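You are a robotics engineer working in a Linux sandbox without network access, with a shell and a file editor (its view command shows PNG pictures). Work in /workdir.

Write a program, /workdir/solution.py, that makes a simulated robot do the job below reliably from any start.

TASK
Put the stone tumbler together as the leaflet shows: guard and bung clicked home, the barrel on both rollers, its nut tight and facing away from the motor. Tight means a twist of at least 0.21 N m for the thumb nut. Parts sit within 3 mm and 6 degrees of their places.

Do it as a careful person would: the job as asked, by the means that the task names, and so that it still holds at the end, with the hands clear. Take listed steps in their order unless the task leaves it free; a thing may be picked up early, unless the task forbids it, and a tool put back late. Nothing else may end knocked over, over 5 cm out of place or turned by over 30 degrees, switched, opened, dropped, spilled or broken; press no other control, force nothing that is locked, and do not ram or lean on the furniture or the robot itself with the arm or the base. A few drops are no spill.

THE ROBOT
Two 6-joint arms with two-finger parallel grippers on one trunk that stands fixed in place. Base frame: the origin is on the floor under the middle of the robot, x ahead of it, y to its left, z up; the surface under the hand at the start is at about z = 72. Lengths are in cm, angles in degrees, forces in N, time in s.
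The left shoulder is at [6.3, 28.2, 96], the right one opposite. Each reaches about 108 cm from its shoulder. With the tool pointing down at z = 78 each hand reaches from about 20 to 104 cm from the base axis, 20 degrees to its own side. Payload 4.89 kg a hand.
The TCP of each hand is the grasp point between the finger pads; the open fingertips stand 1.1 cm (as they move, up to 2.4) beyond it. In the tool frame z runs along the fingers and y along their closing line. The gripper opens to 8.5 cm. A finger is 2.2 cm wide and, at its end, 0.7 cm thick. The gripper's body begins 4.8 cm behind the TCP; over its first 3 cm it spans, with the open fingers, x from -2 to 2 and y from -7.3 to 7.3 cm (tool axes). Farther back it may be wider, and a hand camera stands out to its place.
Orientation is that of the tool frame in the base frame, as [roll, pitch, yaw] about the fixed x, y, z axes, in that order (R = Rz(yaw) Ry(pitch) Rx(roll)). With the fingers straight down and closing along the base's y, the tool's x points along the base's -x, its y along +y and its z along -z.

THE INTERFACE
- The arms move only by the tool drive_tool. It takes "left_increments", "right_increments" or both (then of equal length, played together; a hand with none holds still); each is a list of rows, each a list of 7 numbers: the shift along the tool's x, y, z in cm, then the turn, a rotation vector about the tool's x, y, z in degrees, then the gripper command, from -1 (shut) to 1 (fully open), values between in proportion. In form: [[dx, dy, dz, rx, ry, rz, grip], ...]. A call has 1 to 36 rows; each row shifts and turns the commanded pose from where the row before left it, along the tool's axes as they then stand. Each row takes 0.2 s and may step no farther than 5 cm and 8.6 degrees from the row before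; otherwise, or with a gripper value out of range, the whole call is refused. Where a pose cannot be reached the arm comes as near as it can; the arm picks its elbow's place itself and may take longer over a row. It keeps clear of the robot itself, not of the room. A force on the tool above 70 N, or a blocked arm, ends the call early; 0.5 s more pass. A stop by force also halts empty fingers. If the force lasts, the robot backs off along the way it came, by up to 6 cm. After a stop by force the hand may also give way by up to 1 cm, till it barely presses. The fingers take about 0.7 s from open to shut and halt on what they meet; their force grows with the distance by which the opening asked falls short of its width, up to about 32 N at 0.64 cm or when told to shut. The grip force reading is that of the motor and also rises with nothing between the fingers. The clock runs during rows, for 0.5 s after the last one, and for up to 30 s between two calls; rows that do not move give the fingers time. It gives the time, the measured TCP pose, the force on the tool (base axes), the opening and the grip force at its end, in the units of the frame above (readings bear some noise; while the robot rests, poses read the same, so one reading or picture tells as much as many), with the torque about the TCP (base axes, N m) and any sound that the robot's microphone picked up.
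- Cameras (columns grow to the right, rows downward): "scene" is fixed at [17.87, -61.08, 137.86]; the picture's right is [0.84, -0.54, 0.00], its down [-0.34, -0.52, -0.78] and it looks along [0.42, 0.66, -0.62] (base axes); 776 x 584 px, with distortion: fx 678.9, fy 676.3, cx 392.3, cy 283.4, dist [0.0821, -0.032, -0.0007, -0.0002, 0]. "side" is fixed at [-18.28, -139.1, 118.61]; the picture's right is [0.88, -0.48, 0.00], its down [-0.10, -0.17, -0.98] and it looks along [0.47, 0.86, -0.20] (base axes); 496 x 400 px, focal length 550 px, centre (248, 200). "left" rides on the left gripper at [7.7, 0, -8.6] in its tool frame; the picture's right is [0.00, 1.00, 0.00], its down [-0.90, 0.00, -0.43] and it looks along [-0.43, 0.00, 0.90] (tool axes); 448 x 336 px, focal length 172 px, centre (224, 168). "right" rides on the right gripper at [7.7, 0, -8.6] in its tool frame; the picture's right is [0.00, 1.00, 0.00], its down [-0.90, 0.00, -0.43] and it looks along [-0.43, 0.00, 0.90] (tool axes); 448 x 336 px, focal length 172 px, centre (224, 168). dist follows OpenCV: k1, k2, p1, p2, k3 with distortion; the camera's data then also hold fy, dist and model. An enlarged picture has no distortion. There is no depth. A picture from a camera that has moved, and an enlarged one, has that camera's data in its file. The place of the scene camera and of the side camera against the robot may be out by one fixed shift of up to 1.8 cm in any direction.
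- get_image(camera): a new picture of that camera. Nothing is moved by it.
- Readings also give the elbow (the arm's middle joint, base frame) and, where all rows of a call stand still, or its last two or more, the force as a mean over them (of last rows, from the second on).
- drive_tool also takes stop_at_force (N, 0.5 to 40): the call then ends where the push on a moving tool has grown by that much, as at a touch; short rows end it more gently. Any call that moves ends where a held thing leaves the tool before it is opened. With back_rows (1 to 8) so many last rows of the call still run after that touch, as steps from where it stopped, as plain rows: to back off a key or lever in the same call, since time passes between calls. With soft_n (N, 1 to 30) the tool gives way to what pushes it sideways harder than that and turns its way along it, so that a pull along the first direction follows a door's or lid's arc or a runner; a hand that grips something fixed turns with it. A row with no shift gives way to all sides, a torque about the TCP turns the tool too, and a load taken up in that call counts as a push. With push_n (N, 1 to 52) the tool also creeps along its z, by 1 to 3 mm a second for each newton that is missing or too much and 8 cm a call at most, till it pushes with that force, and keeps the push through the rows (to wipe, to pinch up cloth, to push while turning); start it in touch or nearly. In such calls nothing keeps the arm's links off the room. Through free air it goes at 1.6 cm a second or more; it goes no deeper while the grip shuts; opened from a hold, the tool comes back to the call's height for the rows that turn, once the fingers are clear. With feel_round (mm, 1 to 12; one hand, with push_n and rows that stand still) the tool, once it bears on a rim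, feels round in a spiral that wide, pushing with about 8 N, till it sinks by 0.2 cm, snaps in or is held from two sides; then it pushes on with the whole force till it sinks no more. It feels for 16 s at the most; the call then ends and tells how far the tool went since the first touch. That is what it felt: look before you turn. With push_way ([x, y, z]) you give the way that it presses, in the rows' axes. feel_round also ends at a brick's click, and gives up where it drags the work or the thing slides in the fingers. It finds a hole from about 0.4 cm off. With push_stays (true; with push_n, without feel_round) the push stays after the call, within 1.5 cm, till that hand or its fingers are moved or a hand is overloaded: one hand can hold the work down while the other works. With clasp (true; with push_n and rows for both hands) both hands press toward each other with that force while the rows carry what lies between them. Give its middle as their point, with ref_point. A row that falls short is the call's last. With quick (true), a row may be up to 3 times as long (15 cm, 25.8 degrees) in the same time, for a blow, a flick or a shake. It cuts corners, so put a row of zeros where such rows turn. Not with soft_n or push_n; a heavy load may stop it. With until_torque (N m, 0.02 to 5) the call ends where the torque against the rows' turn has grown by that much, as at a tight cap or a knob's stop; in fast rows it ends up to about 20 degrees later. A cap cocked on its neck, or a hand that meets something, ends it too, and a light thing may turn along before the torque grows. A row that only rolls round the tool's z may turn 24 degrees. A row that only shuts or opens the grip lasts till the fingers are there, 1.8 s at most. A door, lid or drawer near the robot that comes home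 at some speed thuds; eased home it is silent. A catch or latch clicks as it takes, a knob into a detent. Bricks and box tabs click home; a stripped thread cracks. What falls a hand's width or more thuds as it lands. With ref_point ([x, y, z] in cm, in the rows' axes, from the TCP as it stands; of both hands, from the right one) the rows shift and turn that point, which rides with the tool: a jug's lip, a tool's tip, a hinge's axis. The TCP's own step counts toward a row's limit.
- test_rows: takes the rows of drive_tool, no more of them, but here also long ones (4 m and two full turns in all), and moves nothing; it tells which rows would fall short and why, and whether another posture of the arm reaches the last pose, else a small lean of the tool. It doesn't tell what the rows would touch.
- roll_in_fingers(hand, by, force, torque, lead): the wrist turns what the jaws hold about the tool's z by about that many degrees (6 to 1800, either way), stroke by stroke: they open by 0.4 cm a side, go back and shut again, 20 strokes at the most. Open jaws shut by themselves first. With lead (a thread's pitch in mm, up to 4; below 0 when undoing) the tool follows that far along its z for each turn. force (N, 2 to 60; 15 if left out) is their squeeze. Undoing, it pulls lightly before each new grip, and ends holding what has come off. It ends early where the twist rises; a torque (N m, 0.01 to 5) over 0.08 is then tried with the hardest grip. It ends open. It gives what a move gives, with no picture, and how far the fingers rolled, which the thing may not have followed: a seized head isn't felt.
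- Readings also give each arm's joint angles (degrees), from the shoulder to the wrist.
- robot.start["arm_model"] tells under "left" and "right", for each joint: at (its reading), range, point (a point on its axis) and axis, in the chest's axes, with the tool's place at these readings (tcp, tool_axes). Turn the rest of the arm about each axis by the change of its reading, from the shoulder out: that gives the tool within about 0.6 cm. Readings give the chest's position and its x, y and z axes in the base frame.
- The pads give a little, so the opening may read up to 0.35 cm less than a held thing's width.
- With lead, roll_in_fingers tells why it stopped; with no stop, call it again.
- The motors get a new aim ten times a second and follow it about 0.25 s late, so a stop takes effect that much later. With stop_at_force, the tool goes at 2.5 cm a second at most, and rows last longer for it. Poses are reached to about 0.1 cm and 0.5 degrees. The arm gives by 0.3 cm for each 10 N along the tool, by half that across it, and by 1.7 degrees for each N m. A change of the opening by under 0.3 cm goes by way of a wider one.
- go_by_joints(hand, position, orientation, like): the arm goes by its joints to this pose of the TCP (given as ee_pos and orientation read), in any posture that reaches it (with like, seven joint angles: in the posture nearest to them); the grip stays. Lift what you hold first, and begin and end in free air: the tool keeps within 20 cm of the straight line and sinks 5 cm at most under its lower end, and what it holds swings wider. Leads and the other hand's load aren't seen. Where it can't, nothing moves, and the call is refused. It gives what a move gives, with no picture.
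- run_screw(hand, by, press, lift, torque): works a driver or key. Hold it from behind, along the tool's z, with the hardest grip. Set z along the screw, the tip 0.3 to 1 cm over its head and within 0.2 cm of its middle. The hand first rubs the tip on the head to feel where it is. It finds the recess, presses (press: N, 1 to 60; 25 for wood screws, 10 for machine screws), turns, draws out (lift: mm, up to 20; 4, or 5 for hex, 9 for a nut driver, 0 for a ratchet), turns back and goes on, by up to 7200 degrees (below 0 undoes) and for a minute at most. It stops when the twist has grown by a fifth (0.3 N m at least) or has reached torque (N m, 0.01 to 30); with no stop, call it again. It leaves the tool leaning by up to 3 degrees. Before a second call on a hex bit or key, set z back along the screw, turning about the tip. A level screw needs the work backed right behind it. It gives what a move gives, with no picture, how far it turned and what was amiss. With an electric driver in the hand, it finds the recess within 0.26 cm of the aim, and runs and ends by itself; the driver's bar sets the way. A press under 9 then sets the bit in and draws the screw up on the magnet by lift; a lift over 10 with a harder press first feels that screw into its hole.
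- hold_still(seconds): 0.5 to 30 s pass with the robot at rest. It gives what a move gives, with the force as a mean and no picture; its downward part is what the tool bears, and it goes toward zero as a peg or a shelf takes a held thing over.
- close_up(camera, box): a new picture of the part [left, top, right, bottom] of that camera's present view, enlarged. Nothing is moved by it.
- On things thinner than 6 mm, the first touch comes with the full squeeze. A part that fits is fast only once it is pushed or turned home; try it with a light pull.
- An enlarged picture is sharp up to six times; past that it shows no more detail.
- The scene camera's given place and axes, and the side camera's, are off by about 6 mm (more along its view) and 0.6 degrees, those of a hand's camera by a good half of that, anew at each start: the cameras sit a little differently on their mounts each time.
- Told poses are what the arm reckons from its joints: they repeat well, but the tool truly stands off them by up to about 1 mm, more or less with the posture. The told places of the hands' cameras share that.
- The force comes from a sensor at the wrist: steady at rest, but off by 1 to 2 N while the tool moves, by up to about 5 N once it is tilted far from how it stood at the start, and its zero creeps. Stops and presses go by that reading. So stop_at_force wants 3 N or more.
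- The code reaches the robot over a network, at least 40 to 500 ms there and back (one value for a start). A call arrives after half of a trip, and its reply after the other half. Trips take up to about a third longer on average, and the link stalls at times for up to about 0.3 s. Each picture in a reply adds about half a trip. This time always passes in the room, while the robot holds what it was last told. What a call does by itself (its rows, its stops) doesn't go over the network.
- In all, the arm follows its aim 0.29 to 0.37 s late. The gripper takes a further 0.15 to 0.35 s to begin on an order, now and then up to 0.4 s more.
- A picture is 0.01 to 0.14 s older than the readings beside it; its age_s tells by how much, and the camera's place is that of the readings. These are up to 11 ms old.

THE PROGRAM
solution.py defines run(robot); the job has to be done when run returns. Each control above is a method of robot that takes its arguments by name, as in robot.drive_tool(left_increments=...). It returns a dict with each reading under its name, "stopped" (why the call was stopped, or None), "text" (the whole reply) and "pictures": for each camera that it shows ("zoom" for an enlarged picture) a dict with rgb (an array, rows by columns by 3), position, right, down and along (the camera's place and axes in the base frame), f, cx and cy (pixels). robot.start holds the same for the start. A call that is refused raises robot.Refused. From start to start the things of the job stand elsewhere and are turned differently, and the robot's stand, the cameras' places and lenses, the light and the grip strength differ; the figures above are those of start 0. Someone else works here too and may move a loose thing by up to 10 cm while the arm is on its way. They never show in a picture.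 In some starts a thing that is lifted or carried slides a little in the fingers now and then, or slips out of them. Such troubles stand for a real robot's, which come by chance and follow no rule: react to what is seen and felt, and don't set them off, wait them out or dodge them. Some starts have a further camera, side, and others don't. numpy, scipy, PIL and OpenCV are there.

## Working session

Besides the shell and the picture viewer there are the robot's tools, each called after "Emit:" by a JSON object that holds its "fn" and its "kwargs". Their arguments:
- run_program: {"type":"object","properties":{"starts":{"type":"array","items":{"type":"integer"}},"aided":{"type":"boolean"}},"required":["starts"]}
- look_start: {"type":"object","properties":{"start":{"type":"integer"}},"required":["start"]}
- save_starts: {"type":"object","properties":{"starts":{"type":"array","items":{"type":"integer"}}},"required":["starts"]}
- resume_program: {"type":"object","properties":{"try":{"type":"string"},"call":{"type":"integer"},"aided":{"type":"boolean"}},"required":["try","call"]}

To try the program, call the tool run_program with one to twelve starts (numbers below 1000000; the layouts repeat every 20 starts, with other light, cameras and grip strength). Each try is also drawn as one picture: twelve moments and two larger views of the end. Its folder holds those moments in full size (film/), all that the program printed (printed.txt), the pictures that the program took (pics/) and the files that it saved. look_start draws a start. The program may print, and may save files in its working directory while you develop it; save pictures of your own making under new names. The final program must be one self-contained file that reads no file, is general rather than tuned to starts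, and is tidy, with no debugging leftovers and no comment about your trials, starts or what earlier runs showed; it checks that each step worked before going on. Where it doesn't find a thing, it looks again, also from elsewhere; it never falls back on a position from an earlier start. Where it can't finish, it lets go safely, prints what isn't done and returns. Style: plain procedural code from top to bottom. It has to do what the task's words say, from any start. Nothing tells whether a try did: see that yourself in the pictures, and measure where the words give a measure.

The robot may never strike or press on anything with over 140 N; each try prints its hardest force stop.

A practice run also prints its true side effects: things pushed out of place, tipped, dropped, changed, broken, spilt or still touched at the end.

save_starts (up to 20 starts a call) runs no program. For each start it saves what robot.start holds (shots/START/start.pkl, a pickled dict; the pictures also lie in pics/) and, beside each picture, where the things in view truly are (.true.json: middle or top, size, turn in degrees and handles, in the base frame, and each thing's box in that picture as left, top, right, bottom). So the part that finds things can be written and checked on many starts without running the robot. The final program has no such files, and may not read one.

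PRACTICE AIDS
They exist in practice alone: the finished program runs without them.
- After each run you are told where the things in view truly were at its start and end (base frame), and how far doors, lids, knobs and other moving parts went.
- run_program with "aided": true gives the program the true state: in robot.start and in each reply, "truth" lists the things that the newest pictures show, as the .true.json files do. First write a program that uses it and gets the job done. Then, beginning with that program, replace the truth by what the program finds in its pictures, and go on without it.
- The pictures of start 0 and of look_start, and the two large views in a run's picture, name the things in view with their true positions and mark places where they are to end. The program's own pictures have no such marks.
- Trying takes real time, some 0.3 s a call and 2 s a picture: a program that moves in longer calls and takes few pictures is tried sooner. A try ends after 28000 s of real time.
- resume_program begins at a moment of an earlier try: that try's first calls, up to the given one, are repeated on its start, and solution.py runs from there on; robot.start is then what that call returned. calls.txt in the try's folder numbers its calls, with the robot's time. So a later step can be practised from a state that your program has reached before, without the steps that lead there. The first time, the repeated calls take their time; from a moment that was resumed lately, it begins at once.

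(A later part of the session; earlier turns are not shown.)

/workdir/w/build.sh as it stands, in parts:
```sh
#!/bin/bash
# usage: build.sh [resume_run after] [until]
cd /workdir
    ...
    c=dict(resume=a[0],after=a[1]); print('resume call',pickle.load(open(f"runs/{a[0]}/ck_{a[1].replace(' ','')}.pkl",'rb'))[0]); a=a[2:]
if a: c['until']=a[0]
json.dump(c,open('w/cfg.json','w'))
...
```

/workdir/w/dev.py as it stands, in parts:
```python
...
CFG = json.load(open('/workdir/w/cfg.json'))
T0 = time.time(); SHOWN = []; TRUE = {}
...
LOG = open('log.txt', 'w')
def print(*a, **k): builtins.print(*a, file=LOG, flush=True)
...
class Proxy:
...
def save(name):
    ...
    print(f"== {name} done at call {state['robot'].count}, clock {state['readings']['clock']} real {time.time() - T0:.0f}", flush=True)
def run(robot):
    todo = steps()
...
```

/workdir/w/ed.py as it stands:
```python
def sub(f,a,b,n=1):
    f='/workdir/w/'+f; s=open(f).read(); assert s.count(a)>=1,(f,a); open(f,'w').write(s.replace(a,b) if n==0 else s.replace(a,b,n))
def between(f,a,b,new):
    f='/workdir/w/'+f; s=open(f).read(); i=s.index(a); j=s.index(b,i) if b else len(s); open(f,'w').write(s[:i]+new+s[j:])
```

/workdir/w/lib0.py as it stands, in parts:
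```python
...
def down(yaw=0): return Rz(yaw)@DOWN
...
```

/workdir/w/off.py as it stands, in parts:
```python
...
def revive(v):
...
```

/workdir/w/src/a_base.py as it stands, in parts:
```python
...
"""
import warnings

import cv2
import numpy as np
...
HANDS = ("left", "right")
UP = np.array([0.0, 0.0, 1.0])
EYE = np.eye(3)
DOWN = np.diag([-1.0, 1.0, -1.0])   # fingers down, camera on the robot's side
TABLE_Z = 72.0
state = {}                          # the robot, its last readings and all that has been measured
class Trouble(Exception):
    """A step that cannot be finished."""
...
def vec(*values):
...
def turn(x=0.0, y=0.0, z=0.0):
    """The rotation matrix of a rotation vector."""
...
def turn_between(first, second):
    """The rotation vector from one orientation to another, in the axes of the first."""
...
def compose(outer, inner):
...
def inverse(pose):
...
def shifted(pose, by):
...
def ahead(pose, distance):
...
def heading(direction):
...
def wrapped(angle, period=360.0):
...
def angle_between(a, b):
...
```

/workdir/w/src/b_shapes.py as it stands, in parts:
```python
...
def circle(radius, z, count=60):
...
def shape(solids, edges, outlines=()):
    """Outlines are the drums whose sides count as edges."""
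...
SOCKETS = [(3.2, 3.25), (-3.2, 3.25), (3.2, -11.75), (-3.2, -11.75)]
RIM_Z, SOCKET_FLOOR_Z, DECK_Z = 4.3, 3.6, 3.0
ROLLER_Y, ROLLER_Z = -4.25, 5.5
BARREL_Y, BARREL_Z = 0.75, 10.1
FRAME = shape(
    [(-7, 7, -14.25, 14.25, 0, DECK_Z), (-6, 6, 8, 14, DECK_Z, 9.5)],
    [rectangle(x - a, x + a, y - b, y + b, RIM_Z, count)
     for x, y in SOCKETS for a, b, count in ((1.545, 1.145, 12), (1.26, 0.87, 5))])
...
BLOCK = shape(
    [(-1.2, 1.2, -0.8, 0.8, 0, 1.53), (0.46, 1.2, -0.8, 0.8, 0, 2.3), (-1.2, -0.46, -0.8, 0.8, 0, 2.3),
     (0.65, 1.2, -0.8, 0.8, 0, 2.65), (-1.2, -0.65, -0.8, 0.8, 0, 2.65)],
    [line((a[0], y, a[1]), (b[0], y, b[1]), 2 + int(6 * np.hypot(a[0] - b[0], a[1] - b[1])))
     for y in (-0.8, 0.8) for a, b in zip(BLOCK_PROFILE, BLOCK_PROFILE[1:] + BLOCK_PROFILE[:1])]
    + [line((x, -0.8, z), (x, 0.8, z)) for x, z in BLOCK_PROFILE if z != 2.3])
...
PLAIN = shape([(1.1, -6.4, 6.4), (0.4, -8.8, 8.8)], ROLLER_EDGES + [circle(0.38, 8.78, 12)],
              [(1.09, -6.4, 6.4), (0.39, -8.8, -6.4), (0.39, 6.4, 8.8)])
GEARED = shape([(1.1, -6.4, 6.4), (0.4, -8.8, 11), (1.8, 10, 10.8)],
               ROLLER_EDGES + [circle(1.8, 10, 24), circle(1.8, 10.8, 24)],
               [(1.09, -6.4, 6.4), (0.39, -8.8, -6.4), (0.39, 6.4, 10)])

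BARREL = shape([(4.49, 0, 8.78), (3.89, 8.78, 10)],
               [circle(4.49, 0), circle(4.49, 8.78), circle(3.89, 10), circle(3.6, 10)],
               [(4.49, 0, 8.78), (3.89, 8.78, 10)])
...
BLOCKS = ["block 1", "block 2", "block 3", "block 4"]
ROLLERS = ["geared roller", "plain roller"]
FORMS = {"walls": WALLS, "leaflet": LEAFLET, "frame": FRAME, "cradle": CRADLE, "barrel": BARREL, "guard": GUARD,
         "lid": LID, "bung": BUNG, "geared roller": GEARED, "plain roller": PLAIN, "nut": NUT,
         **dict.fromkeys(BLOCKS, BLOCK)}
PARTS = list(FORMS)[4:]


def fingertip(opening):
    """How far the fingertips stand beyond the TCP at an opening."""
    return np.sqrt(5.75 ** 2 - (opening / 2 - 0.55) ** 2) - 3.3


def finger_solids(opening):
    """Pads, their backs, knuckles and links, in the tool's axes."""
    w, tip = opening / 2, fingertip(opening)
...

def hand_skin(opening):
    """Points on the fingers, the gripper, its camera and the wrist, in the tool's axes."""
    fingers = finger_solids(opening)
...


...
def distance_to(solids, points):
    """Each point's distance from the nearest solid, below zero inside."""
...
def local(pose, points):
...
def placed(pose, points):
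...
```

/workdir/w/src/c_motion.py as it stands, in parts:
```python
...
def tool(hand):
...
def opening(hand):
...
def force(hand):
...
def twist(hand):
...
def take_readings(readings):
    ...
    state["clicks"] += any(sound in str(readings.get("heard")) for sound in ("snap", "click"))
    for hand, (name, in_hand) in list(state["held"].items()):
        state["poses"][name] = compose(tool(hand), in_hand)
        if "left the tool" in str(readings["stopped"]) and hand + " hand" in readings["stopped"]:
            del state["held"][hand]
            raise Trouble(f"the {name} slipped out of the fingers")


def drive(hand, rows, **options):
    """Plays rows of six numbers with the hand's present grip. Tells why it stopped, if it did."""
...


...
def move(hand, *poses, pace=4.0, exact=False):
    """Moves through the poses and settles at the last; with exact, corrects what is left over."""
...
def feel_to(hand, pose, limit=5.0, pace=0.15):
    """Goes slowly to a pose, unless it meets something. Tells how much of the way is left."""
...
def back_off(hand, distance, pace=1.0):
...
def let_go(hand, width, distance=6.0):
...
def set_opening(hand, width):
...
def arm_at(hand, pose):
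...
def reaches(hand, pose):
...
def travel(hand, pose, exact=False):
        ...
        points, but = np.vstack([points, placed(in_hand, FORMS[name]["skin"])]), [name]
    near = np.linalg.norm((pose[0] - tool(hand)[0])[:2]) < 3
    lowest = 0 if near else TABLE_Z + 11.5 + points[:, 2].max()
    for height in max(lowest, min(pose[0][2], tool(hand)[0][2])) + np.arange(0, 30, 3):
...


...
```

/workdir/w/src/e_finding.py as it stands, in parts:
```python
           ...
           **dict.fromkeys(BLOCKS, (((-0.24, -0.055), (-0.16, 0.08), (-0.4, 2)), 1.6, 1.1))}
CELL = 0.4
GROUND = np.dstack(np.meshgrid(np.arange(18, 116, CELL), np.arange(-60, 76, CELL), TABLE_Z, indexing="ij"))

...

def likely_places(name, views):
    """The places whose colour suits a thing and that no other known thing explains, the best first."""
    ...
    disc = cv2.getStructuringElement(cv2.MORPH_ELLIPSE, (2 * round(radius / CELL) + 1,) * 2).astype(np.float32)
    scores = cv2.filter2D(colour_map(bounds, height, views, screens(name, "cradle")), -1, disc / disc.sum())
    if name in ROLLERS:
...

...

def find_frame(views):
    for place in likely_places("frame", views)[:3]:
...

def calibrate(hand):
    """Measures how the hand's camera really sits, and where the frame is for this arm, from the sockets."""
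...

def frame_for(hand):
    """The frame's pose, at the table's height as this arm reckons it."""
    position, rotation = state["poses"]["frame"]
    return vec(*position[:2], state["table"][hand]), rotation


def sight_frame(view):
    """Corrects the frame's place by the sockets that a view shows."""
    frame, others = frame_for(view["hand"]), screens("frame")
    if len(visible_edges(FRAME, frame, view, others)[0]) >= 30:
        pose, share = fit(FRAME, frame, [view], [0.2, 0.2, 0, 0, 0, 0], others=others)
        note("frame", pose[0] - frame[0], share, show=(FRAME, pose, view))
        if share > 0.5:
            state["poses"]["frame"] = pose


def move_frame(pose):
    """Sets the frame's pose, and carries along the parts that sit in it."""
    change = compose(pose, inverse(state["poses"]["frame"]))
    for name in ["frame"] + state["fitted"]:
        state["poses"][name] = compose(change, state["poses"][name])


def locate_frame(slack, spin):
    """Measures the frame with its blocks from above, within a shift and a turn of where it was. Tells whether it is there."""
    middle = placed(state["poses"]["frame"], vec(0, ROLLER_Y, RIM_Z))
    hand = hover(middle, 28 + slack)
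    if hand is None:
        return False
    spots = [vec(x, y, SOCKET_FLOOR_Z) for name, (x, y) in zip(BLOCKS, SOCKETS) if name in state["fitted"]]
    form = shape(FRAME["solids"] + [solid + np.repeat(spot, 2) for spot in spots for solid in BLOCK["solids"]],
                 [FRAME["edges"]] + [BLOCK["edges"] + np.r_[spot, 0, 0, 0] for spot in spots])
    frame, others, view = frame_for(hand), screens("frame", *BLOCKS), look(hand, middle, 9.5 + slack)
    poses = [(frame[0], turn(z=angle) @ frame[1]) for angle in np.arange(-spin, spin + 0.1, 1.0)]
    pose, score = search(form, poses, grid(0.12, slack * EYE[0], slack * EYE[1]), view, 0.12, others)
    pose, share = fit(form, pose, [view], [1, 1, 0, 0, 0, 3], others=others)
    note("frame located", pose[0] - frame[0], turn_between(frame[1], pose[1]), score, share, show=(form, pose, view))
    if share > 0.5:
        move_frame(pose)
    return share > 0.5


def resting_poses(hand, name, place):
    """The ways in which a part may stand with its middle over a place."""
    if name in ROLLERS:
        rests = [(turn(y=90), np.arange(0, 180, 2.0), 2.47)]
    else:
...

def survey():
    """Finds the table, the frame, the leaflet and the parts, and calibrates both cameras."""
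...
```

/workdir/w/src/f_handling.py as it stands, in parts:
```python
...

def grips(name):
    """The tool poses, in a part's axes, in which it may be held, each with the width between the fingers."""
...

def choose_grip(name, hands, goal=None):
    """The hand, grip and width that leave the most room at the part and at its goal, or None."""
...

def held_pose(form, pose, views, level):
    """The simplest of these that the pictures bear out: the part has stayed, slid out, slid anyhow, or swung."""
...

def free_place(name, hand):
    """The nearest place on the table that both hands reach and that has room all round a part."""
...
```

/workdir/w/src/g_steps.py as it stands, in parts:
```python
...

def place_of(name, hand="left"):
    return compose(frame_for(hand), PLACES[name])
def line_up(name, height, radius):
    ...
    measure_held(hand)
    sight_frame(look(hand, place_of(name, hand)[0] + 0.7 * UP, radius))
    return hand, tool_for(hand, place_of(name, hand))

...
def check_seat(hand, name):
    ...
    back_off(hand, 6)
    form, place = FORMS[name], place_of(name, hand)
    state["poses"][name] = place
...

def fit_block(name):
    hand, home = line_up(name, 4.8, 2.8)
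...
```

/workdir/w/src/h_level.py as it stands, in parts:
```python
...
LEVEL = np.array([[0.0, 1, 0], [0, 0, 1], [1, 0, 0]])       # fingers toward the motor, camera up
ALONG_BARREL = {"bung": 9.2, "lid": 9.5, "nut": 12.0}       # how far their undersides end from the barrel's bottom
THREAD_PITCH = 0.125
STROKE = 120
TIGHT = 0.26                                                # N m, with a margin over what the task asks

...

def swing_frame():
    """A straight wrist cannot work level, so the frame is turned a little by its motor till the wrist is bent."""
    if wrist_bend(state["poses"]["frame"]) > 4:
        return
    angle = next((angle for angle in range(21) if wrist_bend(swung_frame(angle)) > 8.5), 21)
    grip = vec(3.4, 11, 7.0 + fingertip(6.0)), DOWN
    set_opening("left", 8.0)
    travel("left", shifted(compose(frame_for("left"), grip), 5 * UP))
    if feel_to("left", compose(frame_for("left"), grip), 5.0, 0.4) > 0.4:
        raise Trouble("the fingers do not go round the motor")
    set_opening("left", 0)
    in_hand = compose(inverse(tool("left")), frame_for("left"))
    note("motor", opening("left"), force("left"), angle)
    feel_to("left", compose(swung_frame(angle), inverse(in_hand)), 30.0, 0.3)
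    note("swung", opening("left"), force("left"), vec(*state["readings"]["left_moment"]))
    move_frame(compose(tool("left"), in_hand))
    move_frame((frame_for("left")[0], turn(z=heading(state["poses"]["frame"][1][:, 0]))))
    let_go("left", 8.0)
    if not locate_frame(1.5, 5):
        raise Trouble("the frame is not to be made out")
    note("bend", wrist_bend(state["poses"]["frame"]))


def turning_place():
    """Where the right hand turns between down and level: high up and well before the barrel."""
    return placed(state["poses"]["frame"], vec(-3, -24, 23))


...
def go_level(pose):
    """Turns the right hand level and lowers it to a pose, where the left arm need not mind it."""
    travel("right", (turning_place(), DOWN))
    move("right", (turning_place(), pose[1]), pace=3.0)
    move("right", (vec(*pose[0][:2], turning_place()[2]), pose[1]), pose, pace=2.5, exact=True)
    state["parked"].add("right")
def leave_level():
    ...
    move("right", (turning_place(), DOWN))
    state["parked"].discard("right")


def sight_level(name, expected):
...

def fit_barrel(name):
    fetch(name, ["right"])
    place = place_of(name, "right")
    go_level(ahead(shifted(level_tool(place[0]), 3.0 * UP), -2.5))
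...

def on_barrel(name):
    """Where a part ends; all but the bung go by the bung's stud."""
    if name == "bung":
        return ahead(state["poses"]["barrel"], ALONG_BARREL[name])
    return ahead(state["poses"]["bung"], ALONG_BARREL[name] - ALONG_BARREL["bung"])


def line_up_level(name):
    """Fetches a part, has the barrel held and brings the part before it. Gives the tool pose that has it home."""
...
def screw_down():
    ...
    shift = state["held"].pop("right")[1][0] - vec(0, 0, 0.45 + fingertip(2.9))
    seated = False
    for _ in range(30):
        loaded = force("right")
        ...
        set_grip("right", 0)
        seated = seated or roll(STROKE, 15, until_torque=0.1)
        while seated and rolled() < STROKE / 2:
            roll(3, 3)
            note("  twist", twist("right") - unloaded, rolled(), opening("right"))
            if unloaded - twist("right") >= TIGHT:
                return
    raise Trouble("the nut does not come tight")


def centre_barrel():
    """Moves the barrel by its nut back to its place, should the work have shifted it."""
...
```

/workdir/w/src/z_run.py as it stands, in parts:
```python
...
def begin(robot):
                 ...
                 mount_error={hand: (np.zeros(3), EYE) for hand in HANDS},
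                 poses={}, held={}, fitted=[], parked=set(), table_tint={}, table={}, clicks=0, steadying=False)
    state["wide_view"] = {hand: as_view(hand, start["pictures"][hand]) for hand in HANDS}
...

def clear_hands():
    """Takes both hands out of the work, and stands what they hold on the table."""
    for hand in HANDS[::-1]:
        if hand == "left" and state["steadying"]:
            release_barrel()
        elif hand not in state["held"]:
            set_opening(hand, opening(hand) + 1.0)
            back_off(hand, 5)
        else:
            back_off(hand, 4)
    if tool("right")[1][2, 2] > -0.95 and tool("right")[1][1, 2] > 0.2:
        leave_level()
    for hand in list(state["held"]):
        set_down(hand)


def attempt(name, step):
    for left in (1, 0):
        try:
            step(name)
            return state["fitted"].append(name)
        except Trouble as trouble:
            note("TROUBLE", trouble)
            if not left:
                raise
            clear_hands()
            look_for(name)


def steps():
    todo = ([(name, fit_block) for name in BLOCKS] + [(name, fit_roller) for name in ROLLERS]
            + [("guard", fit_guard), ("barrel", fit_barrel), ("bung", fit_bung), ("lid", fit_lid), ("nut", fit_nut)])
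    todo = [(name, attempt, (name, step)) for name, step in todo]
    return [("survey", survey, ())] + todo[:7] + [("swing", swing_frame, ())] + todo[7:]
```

```bash
cd /workdir/w
cat > e1.py <<'E'
exec(open('/workdir/w/ed.py').read())
# ---- shapes
sub('src/b_shapes.py','''
BARREL = shape(''','''GEAR = shape(GEARED["solids"], [circle(1.8, 10, 36), circle(1.8, 10.8, 36)])

BARREL = shape(''')
sub('src/b_shapes.py','def hand_skin(opening):','@cache\ndef hand_skin(opening):')
sub('src/a_base.py','import warnings\n','import warnings\nfrom functools import cache\n')
# ---- motion
between('src/c_motion.py','    for hand, (name, in_hand) in list(state["held"].items()):','def drive','''    for hand, (name, in_hand) in list(state["held"].items()):
        state["poses"][name] = compose(tool(hand), in_hand)
        if opening(hand) < 0.3 or f"({hand} hand): the held thing left" in str(readings["stopped"]):
            del state["held"][hand]
            raise Trouble(f"the {name} slipped out of the fingers")


''')
sub('src/c_motion.py','''    near = np.linalg.norm((pose[0] - tool(hand)[0])[:2]) < 3
''','''    near = np.linalg.norm((pose[0] - tool(hand)[0])[:2]) < 3 and np.linalg.norm(turn_between(tool(hand)[1], pose[1])) < 20
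''')
# ---- finding
sub('src/e_finding.py','''def likely_places(name, views):''','''def likely_places(name, views, may_be_on=("cradle",)):''')
sub('src/e_finding.py','screens(name, "cradle")), -1, disc','screens(name, *may_be_on)), -1, disc')
between('src/e_finding.py','def find_frame','def calibrate','''def frame_for(hand):
    """The frame's pose, at the table's height as this arm reckons it."""
    position, rotation = state["poses"]["frame"]
    return vec(*position[:2], state["table"][hand]), rotation


def move_frame(pose):
    """Sets the frame's pose, and carries along the parts that sit in it."""
    state["poses"]["frame"] = pose
    for name in state["fitted"]:
        state["poses"][name] = compose(pose, PLACES[name])


def locate_frame(slack, spin):
    """Measures the frame with its blocks from above, within a shift and a turn of where it was. Tells whether it is there."""
    middle = placed(state["poses"]["frame"], vec(0, ROLLER_Y, RIM_Z))
    hand = hover(middle, 28 + slack)
    if hand is None:
        return False
    spots = [PLACES[name][0] for name in BLOCKS if name in state["fitted"]]
    form = shape(FRAME["solids"] + [solid + np.repeat(spot, 2) for spot in spots for solid in BLOCK["solids"]],
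                 [FRAME["edges"]] + [BLOCK["edges"] + np.r_[spot, 0, 0, 0] for spot in spots])
    frame, others, view = frame_for(hand), screens("frame", *BLOCKS), look(hand, middle, 9.5 + slack)
    step = 0.08 + 0.025 * slack
    poses = [(frame[0], turn(z=angle) @ frame[1]) for angle in np.arange(-spin, spin, 8 * step)]
    pose, _ = search(form, poses, grid(step, slack * EYE[0], slack * EYE[1]), view, step, others)
    pose, share = fit(form, pose, [view], [1, 1, 0, 0, 0, 3], others=others, reach=0.3)
    note("frame located", pose[0] - frame[0], turn_between(frame[1], pose[1]), share, show=(form, pose, view))
    if share > 0.5:
        move_frame(pose)
    return share > 0.5


def find_frame(views):
    for place in likely_places("frame", views, state["fitted"])[:3]:
        move_frame((place + vec(0, 4, 0), EYE))
        if locate_frame(5.0, 24):
            return True
    return False


''')
between('src/e_finding.py','''def frame_for(hand):
    """The frame's pose, at the table's height as this arm reckons it."""
    position, rotation = state["poses"]["frame"]
    return vec(*position[:2], state["table"][hand]), rotation


def sight_frame''','def survey','''def sight_frame(view):
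    """Corrects the frame's place by the sockets that a view shows. Tells whether the view bears that place out."""
    frame, others = frame_for(view["hand"]), screens("frame")
    if len(visible_edges(FRAME, frame, view, others)[0]) < 30:
        return True
    pose, share = fit(FRAME, frame, [view], [0.2, 0.2, 0, 0, 0, 0], others=others)
    note("frame", pose[0] - frame[0], share, show=(FRAME, pose, view))
    if share > 0.5:
        state["poses"]["frame"] = pose
    return share > 0.35


def resting_poses(form, rest, place):
    """The poses, for all yaws, in which a shape rests in one way with its middle over a place."""
    rotation, span = rest
    origin = -vec(*(rotation @ form["middle"])[:2], (form["skin"] @ rotation[2]).min())
    return [(place + turn(z=yaw) @ origin, turn(z=yaw) @ rotation) for yaw in np.arange(0, span, min(6, 18 / form["radius"]))]


def outline_of(name):
    """Both rollers are matched without the gear."""
    return PLAIN if name in ROLLERS else FORMS[name]


def as_roller(name, pose, views):
    """A roller's pose with x down and any gear at +z, or None if it is the other roller."""
    along = pose[1][:, 2]
    level = np.cross(UP, along) / np.linalg.norm(np.cross(UP, along))
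    ends = [(pose[0], np.c_[np.cross(level, along), way * level, way * along]) for way in (1, -1)]
    shares = [fit(GEAR, end, views, [0.05] * 3 + [0] * 3)[1] for end in ends]
    note("gear", vec(*shares))
    return ends[np.argmax(shares)] if (max(shares) > 0.4) == (name == "geared roller") else None


def match(name, view, poses, slack):
    """The pose of a part that lies about as one of the poses has it, or None if the picture does not show that."""
    form, others = outline_of(name), screens(name, "cradle")
    step = 0.08 + 0.04 * slack
    pose, score = search(form, poses, grid(step, slack * EYE[0], slack * EYE[1]), view, step, others)
    turns = name in BLOCKS + ["guard"] or abs(pose[1][2, 2]) < 0.95
    pose, share = fit(form, pose, [view], [1, 1, 0.03, 0, 0, 5 * turns], others=others)
    note("match", name, pose[0], wrapped(heading(pose[1][:, 1]) - 90), score, share, show=(form, pose, view))
    return pose if score > 0.12 and share > 0.65 else None


def match_anyhow(name, views, place, slack):
    """The pose of a part that may have toppled, lean or lie on something, from two views; or None."""
    form, others = outline_of(name), screens(name, "cradle")
    step = 0.08 + 0.04 * slack
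    leans = grid(2, vec(0, 30, 0)) if name in ROLLERS else grid(10, vec(30, 0, 0), vec(0, 30, 0))
    options = []
    for rest in RESTS[name]:
        flat, _ = search(form, resting_poses(form, rest, place), grid(step, slack * EYE[0], slack * EYE[1]), views[0], step)
        pose, share = fit(form, flat, views, [1, 1, 0.03, 0, 0, 5 * (rest[1] > 1)], others=others)
        options.append((share, share, pose))
        middle, yaw = placed(flat, form["middle"]), flat[1] @ rest[0].T
        ray = camera(views[0])[0] - middle
        tilts = [yaw @ turn(*lean) @ yaw.T for lean in leans]
        pose, _ = search(form, [(middle + tilt @ (flat[0] - middle), tilt @ flat[1]) for tilt in tilts],
                         np.outer(np.arange(0, 8, step), ray / ray[2]), views[1], step)
        pose, _ = fit(form, pose, views, [1, 1, 1, 10, 10, 10], others=others, reach=0.5)
        pose, share = fit(form, pose, views, [1, 1, 1, 10, 10, 10], others=others)
        options.append((share - 0.08, share, pose))
    _, share, pose = max(options, key=lambda option: option[0])
    note("anyhow", name, placed(pose, form["middle"]), angle_between(pose[1][:, 2], UP), vec(*[option[1] for option in options]),
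         show=(form, pose, views[0]))
    note("  second", show=(form, pose, views[1]))
    return pose if share > 0.6 else None


def still_there(hand, name, slack):
    """Measures a part again where it was. Tells whether it is still there."""
    view = look(hand, middle_of(name), FORMS[name]["radius"] + slack)
    pose = match(name, view, [state["poses"][name]], slack)
    state["poses"][name] = pose or state["poses"][name]
    return bool(pose)


def find(name, views, anyhow=False):
    """Examines the likely places that the views show. Tells whether the part was found."""
    form, slack = outline_of(name), 4.0 if name in ROLLERS else 2.0
    for place in likely_places(name, views, ("cradle", "frame") if anyhow else ("cradle",)):
        middle, distance = place + PATCHES[name][1] * UP, 28 + form["radius"]
        hand = hover(place, distance)
        if hand is None:
            continue
        place = vec(*place[:2], state["table"][hand])
        seen = [look(hand, middle, form["radius"] + slack + 0.5)]
        aside = anyhow and vantage(hand, middle, distance, 70 if hand == "right" else -70, -20)
        if aside:
            travel(hand, aside)
            seen.append(look(hand, middle + 2 * UP, form["radius"] + slack + 1.5))
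            pose = match_anyhow(name, seen, place, slack)
        else:
            pose = match(name, seen[0], resting_poses(form, RESTS[name][0], place + (name in ROLLERS) * 1.37 * UP), slack)
        if pose and name in ROLLERS:
            pose = as_roller(name, pose, seen)
        if pose:
            state["poses"][name] = pose
            return True
    return False


def look_for(name):
    """Looks for a part again, however it lies: round where it last was, then over the whole table."""
    if name in state["poses"]:
        place = vec(*middle_of(name)[:2], TABLE_Z)
        del state["poses"][name]
        hand = hover(place, 36)
        if hand and find(name, [look(hand, place, 18)], True):
            return
    if not find(name, overview(), True):
        raise Trouble(f"the {name} is not to be seen")


''')
sub('src/e_finding.py','CELL = 0.4\n','''# The ways in which each part may rest, the usual one first, with the span of yaws that look different.
RESTS = {"barrel": [(EYE, 1), (turn(y=90), 360)], "lid": [(EYE, 1)], "nut": [(EYE, 1), (turn(y=90), 180)],
         "bung": [(EYE, 1), (turn(y=145.4), 360)],
         "guard": [(rotation, 360) for rotation in (EYE, turn(x=90), turn(x=-90), turn(y=90), turn(y=-90))],
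         **dict.fromkeys(ROLLERS, [(turn(y=90), 180)]),
         **dict.fromkeys(BLOCKS, [(EYE, 180), (turn(x=90), 360), (turn(y=90), 360), (turn(x=180), 180)])}
CELL = 0.4
''')
# places move to the shapes
between('src/g_steps.py','LYING = ','def place_of','')
sub('src/b_shapes.py','PARTS = list(FORMS)[4:]\n','''PARTS = list(FORMS)[4:]

# Where the parts end, in the frame's axes.
LYING = turn(z=90) @ turn(y=90)
PLACES = {**{name: (vec(x, y, SOCKET_FLOOR_Z), EYE) for name, (x, y) in zip(BLOCKS, SOCKETS)},
          "geared roller": (vec(-3.2, ROLLER_Y, ROLLER_Z), LYING), "plain roller": (vec(3.2, ROLLER_Y, ROLLER_Z), LYING),
          "guard": (vec(-2.42, 6.42, DECK_Z), EYE),
          **{name: (vec(0, BARREL_Y - along, BARREL_Z), turn(x=90))
             for name, along in (("barrel", 0), ("bung", 9.2), ("lid", 9.5), ("nut", 12.0))}}
''')
sub('src/h_level.py','ALONG_BARREL = {"bung": 9.2, "lid": 9.5, "nut": 12.0}       # how far their undersides end from the barrel\'s bottom\n','')
between('src/h_level.py','def on_barrel','def line_up_level','''def on_barrel(name):
    """Where a part ends: the bung goes by the barrel, and the others by the bung's stud."""
    under = "barrel" if name == "bung" else "bung"
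    return ahead(state["poses"][under], PLACES[under][0][1] - PLACES[name][0][1])


''')
sub('src/z_run.py','table={},','table=dict.fromkeys(HANDS, TABLE_Z),')
E
python e1.py; grep -n "def \(frame_for\|move_frame\|locate_frame\|sight_frame\|find\|survey\)" src/e_finding.py
cat > t1.py <<'E'
exec(open('/workdir/w/off.py').read())
def note(*a,**k):
    if a[0]=='gear': print(a[1],end=' ')
import re
n=0
for f in sorted(glob.glob('/workdir/runs/01[89]_*/ov/*.pkl')):
    d=pickle.load(open(f,'rb'))
    if d['items'][0]=='match' and 'roller' in d['items'][1] and float(d['items'][-1])>.65 and int(f.split('/')[-1].split('_')[0])<110:
        state.update(d['state']); v=revive(d['view'])
        r=as_roller('geared roller',d['pose'],[v]); n+=1
        if n%6==0: print()
E
python t1.py
```

```text
79:def find_walls(views):
89:def find_leaflet(views):
134:def frame_for(hand):
140:def move_frame(pose):
147:def locate_frame(slack, spin):
167:def find_frame(views):
211:def sight_frame(view):
289:def find(name, views, anyhow=False):
326:def survey():
[0. 0.] [0.617 0.   ] [0. 0.] [0.    0.674] [0. 0.] [0.809 0.   ] 
[0. 0.] [0.056 0.787] [0. 0.] [0.896 0.   ] [0. 0.] [0.889 0.   ] 
[0. 0.] [0.795 0.   ] [0. 0.] [0. 0.] [0. 0.] [0.5 0. ] 
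[0. 0.] 
```

```bash
cd /workdir/w; cat > e1.py <<'E'
exec(open('/workdir/w/ed.py').read())
sub('src/e_finding.py','max(shares) > 0.4','max(shares) > 0.28')
between('src/f_handling.py','SPARE = ','def grips','''SPARES = 1.8, 1.0   # how much wider than a part the fingers come down: where there is room, and where there is little
# Where a part may be pinched with a tilted hand: the height on its axis, the yaw of the closing line and the width.
PINCHES = {"barrel": [(10.3, 0, 7.78)], "bung": [(0.95, 0, 7.76)], "lid": [(2.4, 0, 3.56)], "nut": [(1.4, 0, 2.9)],
           "guard": [(3.5, 90, 6.2), (4.4, 0, 2.9)], **dict.fromkeys(BLOCKS, [(1.6, 90, 2.4), (1.6, 0, 1.6)])}


''')
between('src/f_handling.py','def choose_grip','def held_pose','''def tilted_grips(name):
    """Grips from all round a part's closing lines, for a part that has toppled or is hemmed in."""
    if name in ROLLERS:
        return [((vec(0, 0, along) + (0.6 - fingertip(2.2)) * axes[:, 2], axes), 2.2) for along in (-4, -2, 0, 2, 4)
                for about in (-30, -15, 0, 15, 30) for axes in (turn(z=about) @ turn(y=90) @ turn(z=yaw) for yaw in (0, 180))]
    return [(ahead((height * UP, turn(z=yaw + half) @ DOWN @ turn(y=tilt)), depth - fingertip(width)), width)
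            for height, yaw, width in PINCHES[name] for half in (0, 180)
            for tilt in range(-180, 180, 15) for depth in (0.9, 0.45, 0.1)]


def off_table(pose, width, table):
    """Tells whether the hand keeps off the table: the fingers just, and the rest well."""
    points = hand_skin(width)
    return (placed(pose, points)[:, 2] - np.where(points[:, 2] < -3, 1.2, 0.15)).min() > table


def landing(name, in_hand, width):
    """The tool pose that sets a held part on the origin as nearly upright as may be, and by how much it then leans."""
    upright = in_hand[1] @ RESTS[name][0][0][2]
    tilt = heading((-upright[2], upright[0]))
    for lean in (0, 45) if name == "bung" else (0, 90):
        rotation = DOWN @ turn(y=tilt - np.copysign(lean, tilt))
        points = placed(in_hand, FORMS[name]["skin"]) @ rotation.T
        pose = -vec(*points.mean(0)[:2], points[:, 2].min()), rotation
        if rotation[2, 2] < -0.3 and off_table(pose, width, -0.3):
            return pose, lean
    return None, 180


def choose_grip(name, hands, candidates, goal=None):
    """The hand, grip and width that leave the most room at the part and at its goal, and the opening; or None."""
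    ends = [state["poses"][name]] + ([goal] if goal else [])
    worth = []
    for grip, width in candidates:
        pose = compose(ends[0], grip)
        if pose[1][2, 2] < -0.3 and off_table(pose, width, min(state["table"].values()) - 0.1):
            lean = landing(name, inverse(grip), width)[1]
            cover = -local(grip, FORMS[name]["middle"])[2] + fingertip(width)
            missed = sum(np.linalg.norm(turn_between(pose[1], axes)) < 10 for axes in state["missed"])
            if lean < 180 and (width < 1 or distance_to(FORMS[name]["solids"], placed(grip, hand_skin(width + 0.3))).min() > 0):
                worth.append((0.1 * width + 0.4 * cover - pose[1][2, 2] - lean / 45 - 0.3 * missed, grip, width))
    for spare in SPARES:
        options = []
        for rank, hand in enumerate(hands):
            for merit, grip, width in worth:
                tools = [compose(end, grip) for end in ends]
                if all(reaches(hand, pose) and reaches(hand, ahead(pose, -12)) for pose in tools):
                    wide = min(width + spare, 8.5)
                    room = min(clearance(placed(pose, hand_skin(wide)), [name] + ["cradle"] * (name in ROLLERS)) for pose in tools)
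                    strain = max(abs(arm_at(hand, pose)["roll"]) for pose in tools) / 1000
                    if room > spare / 6:
                        options.append((merit + min(room, 1.0) - strain - 0.3 * rank, hand, grip, width, wide))
        if options:
            return max(options, key=lambda option: option[0])[1:]
    return None


def pick_up(name, hand, grip, width, wide):
    """Takes a part and lifts it, looking again on the way down. Tells whether it has it."""
    set_opening(hand, max(wide, 6.0))
    travel(hand, ahead(compose(state["poses"][name], grip), -12))
    if not still_there(hand, name, 1.0):
        return False
    move(hand, ahead(compose(state["poses"][name], grip), -5))
    if not still_there(hand, name, 0.4):
        return False
    pose = compose(state["poses"][name], grip)
    set_opening(hand, wide)
    move(hand, ahead(pose, -5))
    if feel_to(hand, pose, 6.0, 0.5) < 0.4:
        move(hand, pose, exact=True)
        set_opening(hand, 0)
        note("gripped", name, opening(hand), width, state["readings"][hand + "_finger_force"], angle_between(pose[1][:, 2], -UP))
        if -0.4 < opening(hand) - width < 0.35:
            state["held"][hand] = name, compose(inverse(tool(hand)), state["poses"][name])
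            move(hand, shifted(tool(hand), 3 * UP), pace=1.0)
            return True
    state["missed"].append(pose[1])
    let_go(hand, wide)
    return False


''')
between('src/f_handling.py','def free_place',None,'''def free_places(name, hand):
    """Places on the table that both hands reach, by the room round them and their nearness."""
    places = GROUND[::5, ::5].reshape(-1, 3)
    room = np.min([distance_to(solids, local(where, places + UP)) for solids, where in screens(name)]
                  + [places[:, 0] - state["table_edge"] + 4, places[:, 1] + 52], axis=0)
    wish = np.minimum(room - FORMS[name]["radius"], 8) - 0.02 * np.linalg.norm(places - tool(hand)[0], axis=1)
    for index in np.argsort(-wish):
        if room[index] > FORMS[name]["radius"] + 2 and all(
                reaches(either, (places[index] + lift * UP, DOWN)) for either in HANDS for lift in (3, 20)):
            yield vec(*places[index, :2], state["table"][hand])


def set_down(hand):
    """Stands the held part on a free place, as nearly upright as the grip allows."""
    name, in_hand = state["held"][hand]
    width = round(opening(hand), 1)
    over_origin = landing(name, in_hand, width)[0] or (vec(0, 0, 4), DOWN)
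    for place in free_places(name, hand):
        for yaw in (0, 45, -45, 90, -90, 135, -135):
            pose = compose((place, turn(z=yaw)), over_origin)
            if (all(reaches(hand, near) for near in (pose, ahead(pose, -6), shifted(pose, 16 * UP)))
                    and clearance(placed(pose, hand_skin(width + SPARES[0])), [name]) > 1.5
                    and clearance(arm_at(hand, pose)["joints"], [name], 7.0) > 6.5):
                travel(hand, shifted(pose, 2.5 * UP))
                feel_to(hand, shifted(pose, -0.5 * UP), 3.5, 0.12)
                note("set down", name, tool(hand)[0] - pose[0], angle_between(pose[1][:, 2], -UP), yaw)
                let_go(hand, width + SPARES[0])
                return
    raise Trouble(f"there is no free place for the {name}")


def put_aside(name):
    """Moves a part to a free place, righting it if it has toppled. Tells whether there was room to grip it."""
    choice = choose_grip(name, HANDS, grips(name)) or choose_grip(name, HANDS, tilted_grips(name))
    if choice and pick_up(name, *choice):
        set_down(choice[0])
    if choice:
        look_for(name)
    return bool(choice)


def loose_parts():
    return [name for name in PARTS if name in state["poses"] and name not in state["fitted"]]


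def fetch(name, hands, goal=None):
    """Picks a part up in a grip that suits its goal, if need be by way of a free place. Tells with which hand."""
    state["missed"] = []
    if name not in state["poses"]:
        look_for(name)
    for _ in range(8):
        choice = choose_grip(name, hands, grips(name), goal)
        if choice and pick_up(name, *choice):
            return choice[0]
        if choice:
            look_for(name)
        elif not put_aside(name):
            neighbours = sorted(loose_parts(), key=lambda other: np.linalg.norm(middle_of(other) - middle_of(name)))
            if not any(put_aside(other) for other in neighbours[1:3]):
                raise Trouble(f"there is no room to grip the {name}")
    raise Trouble(f"the {name} could not be picked up")
''')
sub('src/g_steps.py','''    sight_frame(look(hand, place_of(name, hand)[0] + 0.7 * UP, radius))
''','''    if not sight_frame(look(hand, place_of(name, hand)[0] + 0.7 * UP, radius)):
        raise Trouble("the frame is not where it was")
''')
between('src/g_steps.py','    form, place = FORMS[name], place_of(name, hand)','def fit_block','''    state["poses"][name], views = place_of(name, hand), []
    for yaw in (60, -60, None):
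        views.append(look(hand, middle_of(name), FORMS[name]["radius"] + 1.5))
        sight_frame(views[-1])
        place = place_of(name, hand)
        pose, share = fit(FORMS[name], place, views, [0.3, 0.3, 0.1, 1, 1, 1], others=screens(name), reach=0.4)
        note("seat", name, pose[0] - place[0], turn_between(place[1], pose[1]), share, show=(FORMS[name], pose, views[-1]))
        if share > 0.55 and np.linalg.norm(pose[0] - place[0]) < 0.26:
            return
        aside = yaw and vantage(hand, middle_of(name), 24, yaw, -10)
        if aside:
            travel(hand, aside)
    raise Trouble(f"the {name} does not sit in its place")


''')
between('src/h_level.py','def swing_frame','def turning_place','''def swing_frame():
    """A straight wrist cannot work level, so the frame is turned a little by its motor till the wrist is bent."""
    most = 22 - heading(state["poses"]["frame"][1][:, 0])
    if wrist_bend(state["poses"]["frame"]) > 4 or most < 4:
        return
    angle = next((angle for angle in np.arange(0, most) if wrist_bend(swung_frame(angle)) > 8.5), most)
    for name in loose_parts():
        if distance_to(FRAME["solids"], local(swung_frame(angle), placed(state["poses"][name], FORMS[name]["skin"]))).min() < 1:
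            put_aside(name)
    grip = compose(frame_for("left"), (vec(3.4, 11, 7.0 + fingertip(6.0)), DOWN))
    set_opening("left", 8.0)
    travel("left", shifted(grip, 5 * UP))
    if feel_to("left", grip, 5.0, 0.4) > 0.4:
        raise Trouble("the fingers do not go round the motor")
    set_opening("left", 0)
    in_hand = compose(inverse(tool("left")), frame_for("left"))
    feel_to("left", compose(swung_frame(angle), inverse(in_hand)), 30.0, 0.3)
    note("swung", angle, opening("left"), force("left"), vec(*state["readings"]["left_moment"]))
    position, rotation = compose(tool("left"), in_hand)
    move_frame((vec(*position[:2], state["table"]["left"]), turn(z=heading(rotation[:, 0]))))
    let_go("left", 8.0)
    if not locate_frame(1.5, 6):
        raise Trouble("the frame is not to be made out")
    note("bend", wrist_bend(state["poses"]["frame"]))


''')
sub('src/h_level.py','''def fit_barrel(name):
''','''def fit_barrel(name):
    swing_frame()
''')
sub('src/h_level.py','''        seated = seated or roll(STROKE, 15, until_torque=0.1)
        while seated and rolled() < STROKE / 2:
            roll(3, 3)
            note("  twist", twist("right") - unloaded, rolled(), opening("right"))
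            if unloaded - twist("right") >= TIGHT:
                return
''','''        seated = seated or roll(STROKE, 15, until_torque=0.1)
        if seated:
            set_opening("left", 0)
        while seated and rolled() < STROKE / 2:
            roll(3, 3)
            twists.append(unloaded - twist("right"))
            note("  twist", twists[-1], rolled(), opening("right"), force("left"))
            if twists[-1] > TIGHT + 0.08 or sum(each > TIGHT + 0.02 for each in twists) >= 6:
                return
''')
sub('src/h_level.py','    seated = False\n','    seated, twists = False, []\n')
sub('src/h_level.py',"TIGHT = 0.26                                                # N m, with a margin over what the task asks","TIGHT = 0.21                                                # N m")
sub('src/z_run.py','fitted=[],','fitted=[], missed=[],')
between('src/z_run.py','def clear_hands',None,'''def clear_hands():
    """Takes both hands out of the work, and stands what they hold on the table."""
    for hand in HANDS[::-1]:
        if hand not in state["held"] and opening(hand) < 7:
            set_opening(hand, opening(hand) + 1.5)
        if hand == "left" and state["steadying"]:
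            release_barrel()
        elif tool(hand)[0][2] < TABLE_Z + 20:
            back_off(hand, 5)
    if state["level"]:
        park("left")
        leave_level()
    for hand in list(state["held"]):
        set_down(hand)


def attempt(name, step):
    """Does a step. After a mishap it looks for the frame and the part again, and begins anew."""
    for count in range(5):
        try:
            if count:
                clear_hands()
                if not locate_frame(1.0, 3) and not find_frame(overview()):
                    raise Trouble("the frame is not to be seen")
                look_for(name)
            step(name)
            state["fitted"].append(name)
            return
        except Trouble as trouble:
            print(f"While fitting the {name}: {trouble}.")
    raise Trouble(f"the {name} could not be fitted")


def withdraw():
    """Leaves both hands empty and clear of the work, as far as they can be moved."""
    for action in (clear_hands, clear_hands, lambda: park("left"), lambda: park("right")):
        try:
            action()
        except (Trouble, state["robot"].Refused) as trouble:
            print(f"While withdrawing: {trouble}.")


STEPS = {**dict.fromkeys(BLOCKS, fit_block), **dict.fromkeys(ROLLERS, fit_roller),
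         "guard": fit_guard, "barrel": fit_barrel, "bung": fit_bung, "lid": fit_lid, "nut": fit_nut}


def run(robot):
    begin(robot)
    try:
        survey()
        for name, step in STEPS.items():
            attempt(name, step)
        print("The tumbler is put together.")
    except (Trouble, robot.Refused) as trouble:
        print(f"Stopped: {trouble}. Not fitted: {', '.join(name for name in STEPS if name not in state['fitted'])}.")
    withdraw()
''')
sub('src/z_run.py','steadying=False','steadying=False, level=False')
sub('src/h_level.py','''    travel("right", (turning_place(), DOWN))
''','''    travel("right", (turning_place(), DOWN))
    state["level"] = True
''')
sub('src/h_level.py','''    state["parked"].discard("right")
''','''    state["parked"].discard("right")
    state["level"] = False
''')
between('dev.py','def run(robot)',None,'''real_run, real_attempt, real_survey, real_begin = run, attempt, survey, begin
class Enough(BaseException): pass
def begin(robot):
    if CFG.get('resume'):
        count, saved = pickle.load(open(f"/workdir/runs/{CFG['resume']}/ck_{CFG['after'].replace(' ', '')}.pkl", 'rb'))
        names = ['survey'] + list(STEPS)
        state.update(dict(fitted=names[1:names.index(CFG['after']) + 1], missed=[], steadying=False, level=False), **saved); state['robot'] = Proxy(robot, count)
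    else:
        real_begin(Proxy(robot, 0))
def survey():
    if not CFG.get('resume'):
        real_survey(); save('survey')
    if CFG.get('script'):
        exec(open(CFG['script']).read(), globals()); raise Enough
def attempt(name, step):
    if name in state['fitted']: return
    real_attempt(name, step); save(name)
    if name == CFG.get('until'): raise Enough
def run(robot):
    try:
        real_run(robot)
    except Enough:
        pass
    except Exception:
        traceback.print_exc(file=LOG); LOG.flush(); builtins.print('CRASH', traceback.format_exc().splitlines()[-1])
    builtins.print('DONE' if len(state['fitted']) == 11 else 'NOT DONE', state['robot'].count, 'calls', round(time.time() - T0), 's')
''')
sub('build.sh',"if a: c['until']=a[0]","if a: c['script' if a[0].endswith('.py') else 'until']=a[0]")
E
python e1.py; ./build.sh; cat > t1.py <<'E'
exec(open('/workdir/w/off.py').read())
import time
c,s=pickle.load(open(f'/workdir/runs/019_start50/ck_survey.pkl','rb')); state.update(s); state.update(fitted=[],missed=[])
def desc(n,ch):
    if not ch: return None
    h,g,w,wide=ch; p=compose(state['poses'][n],g); l=landing(n,inverse(g),w)
    return h,w,round(wide,1),'tilt',round(angle_between(p[1][:,2],-UP)),'tipz',round(ahead(p,fingertip(w))[0][2]-72.1,2),'lean',l[1],'end',round(angle_between(l[0][1][:,2],-UP)),'cam up' if l[0][1][2,0]>0 else 'cam low'
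for n in PARTS:
    t=time.time(); print(n,desc(n,choose_grip(n,HANDS,grips(n),place_of(n) if n not in('barrel','bung','lid','nut') else None)),round(time.time()-t,1))
for n in ['block 1','guard','barrel','bung','nut','plain roller']:
    keep=state['poses'][n]
    for rest in RESTS[n][n!='plain roller':]:
        P=resting_poses(FORMS[n],rest,vec(*middle_of(n)[:2],72.1))
        for pose in P[::len(P)//3][:3]:
            state['poses'][n]=pose; t=time.time()
            print(n,round(angle_between(pose[1][:,2],UP)),desc(n,choose_grip(n,HANDS,grips(n))),desc(n,choose_grip(n,HANDS,tilted_grips(n))),round(time.time()-t,1))
    state['poses'][n]=keep
E
python t1.py
```

```text
barrel ('right', 0.9, 2.7, 'tilt', 0, 'tipz', np.float64(6.36), 'lean', 0, 'end', 0, 'cam low') 0.0
guard ('left', 1.6, 3.4, 'tilt', 0, 'tipz', np.float64(5.13), 'lean', 0, 'end', 0, 'cam low') 0.0
lid ('left', 3.56, 5.4, 'tilt', 0, 'tipz', np.float64(1.27), 'lean', 0, 'end', 0, 'cam low') 0.1
bung ('left', 1.8, 3.6, 'tilt', 0, 'tipz', np.float64(1.25), 'lean', 0, 'end', 0, 'cam low') 0.1
geared roller ('left', 2.2, 4.0, 'tilt', 0, 'tipz', np.float64(1.76), 'lean', 0, 'end', 0, 'cam up') 0.0
plain roller None 0.0
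nut ('left', 2.9, 4.7, 'tilt', 0, 'tipz', np.float64(0.42), 'lean', 0, 'end', 0, 'cam low') 0.1
block 1 ('left', 2.4, 4.2, 'tilt', 0, 'tipz', np.float64(1.19), 'lean', 0, 'end', 0, 'cam low') 0.1
block 2 ('left', 2.4, 3.4, 'tilt', 0, 'tipz', np.float64(1.19), 'lean', 0, 'end', 0, 'cam low') 0.1
block 3 ('left', 2.4, 4.2, 'tilt', 0, 'tipz', np.float64(1.07), 'lean', 0, 'end', 0, 'cam low') 0.0
block 4 ('left', 2.4, 4.2, 'tilt', 0, 'tipz', np.float64(1.07), 'lean', 0, 'end', 0, 'cam low') 0.0
block 1 90 None None 0.2
block 1 90 None ('left', 2.4, 4.2, 'tilt', 0, 'tipz', np.float64(0.35), 'lean', 90, 'end', 0, 'cam up') 0.1
block 1 90 None ('left', 2.4, 4.2, 'tilt', 15, 'tipz', np.float64(0.37), 'lean', 90, 'end', 15, 'cam up') 0.1
block 1 90 None ('left', 1.6, 3.4, 'tilt', 0, 'tipz', np.float64(0.3), 'lean', 90, 'end', 0, 'cam up') 0.2
block 1 90 None ('left', 1.6, 2.6, 'tilt', 0, 'tipz', np.float64(0.3), 'lean', 90, 'end', 0, 'cam low') 0.3
block 1 90 None ('left', 1.6, 2.6, 'tilt', 0, 'tipz', np.float64(0.3), 'lean', 90, 'end', 0, 'cam low') 0.3
block 1 180 None None 0.1
block 1 180 None None 0.1
block 1 180 None None 0.1
guard 90 None ('left', 6.2, 8.0, 'tilt', 45, 'tipz', np.float64(0.81), 'lean', 0, 'end', 45, 'cam low') 0.2
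guard 90 None ('left', 6.2, 8.0, 'tilt', 0, 'tipz', np.float64(0.55), 'lean', 90, 'end', 0, 'cam up') 0.2
guard 90 None ('left', 6.2, 8.0, 'tilt', 30, 'tipz', np.float64(0.67), 'lean', 0, 'end', 60, 'cam up') 0.2
guard 90 None ('left', 6.2, 8.0, 'tilt', 45, 'tipz', np.float64(0.81), 'lean', 0, 'end', 45, 'cam low') 0.3
guard 90 None ('left', 6.2, 8.0, 'tilt', 30, 'tipz', np.float64(0.67), 'lean', 0, 'end', 60, 'cam up') 0.2
guard 90 None ('left', 6.2, 8.0, 'tilt', 0, 'tipz', np.float64(0.55), 'lean', 90, 'end', 0, 'cam up') 0.2
guard 90 None ('left', 2.9, 4.7, 'tilt', 30, 'tipz', np.float64(2.32), 'lean', 90, 'end', 30, 'cam low') 0.3
guard 90 None ('left', 2.9, 4.7, 'tilt', 30, 'tipz', np.float64(2.32), 'lean', 0, 'end', 60, 'cam up') 0.2
guard 90 None ('left', 2.9, 4.7, 'tilt', 30, 'tipz', np.float64(2.32), 'lean', 0, 'end', 60, 'cam up') 0.2
guard 90 None ('left', 2.9, 4.7, 'tilt', 30, 'tipz', np.float64(2.32), 'lean', 0, 'end', 60, 'cam up') 0.3
guard 90 None ('left', 2.9, 4.7, 'tilt', 30, 'tipz', np.float64(2.32), 'lean', 0, 'end', 60, 'cam up') 0.3
guard 90 None ('left', 2.9, 4.7, 'tilt', 30, 'tipz', np.float64(2.32), 'lean', 90, 'end', 30, 'cam up') 0.2
barrel 90 None ('right', 7.78, 8.5, 'tilt', 0, 'tipz', np.float64(3.59), 'lean', 90, 'end', 0, 'cam up') 0.0
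barrel 90 None ('right', 7.78, 8.5, 'tilt', 30, 'tipz', np.float64(3.71), 'lean', 0, 'end', 60, 'cam up') 0.1
barrel 90 None ('right', 7.78, 8.5, 'tilt', 30, 'tipz', np.float64(3.71), 'lean', 0, 'end', 60, 'cam low') 0.1
bung 145 None ('left', 7.76, 8.5, 'tilt', 55, 'tipz', np.float64(2.27), 'lean', 45, 'end', 45, 'cam low') 0.0
bung 145 None ('left', 7.76, 8.5, 'tilt', 40, 'tipz', np.float64(2.25), 'lean', 45, 'end', 60, 'cam up') 0.0
bung 145 None ('left', 7.76, 8.5, 'tilt', 55, 'tipz', np.float64(2.27), 'lean', 45, 'end', 45, 'cam low') 0.0
nut 90 None ('left', 2.9, 4.7, 'tilt', 15, 'tipz', np.float64(0.57), 'lean', 90, 'end', 15, 'cam low') 0.1
nut 90 None ('left', 2.9, 4.7, 'tilt', 30, 'tipz', np.float64(0.66), 'lean', 0, 'end', 60, 'cam up') 0.2
nut 90 None ('left', 2.9, 4.7, 'tilt', 30, 'tipz', np.float64(0.66), 'lean', 0, 'end', 60, 'cam up') 0.2
plain roller 90 None None 0.3
plain roller 90 None ('left', 2.2, 4.0, 'tilt', 0, 'tipz', np.float64(0.5), 'lean', 0, 'end', 0, 'cam up') 0.2
plain roller 90 ('left', 2.2, 4.0, 'tilt', 0, 'tipz', np.float64(0.3), 'lean', 0, 'end', 0, 'cam up') ('left', 2.2, 4.0, 'tilt', 0, 'tipz', np.float64(0.5), 'lean', 0, 'end', 0, 'cam up') 0.2
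```

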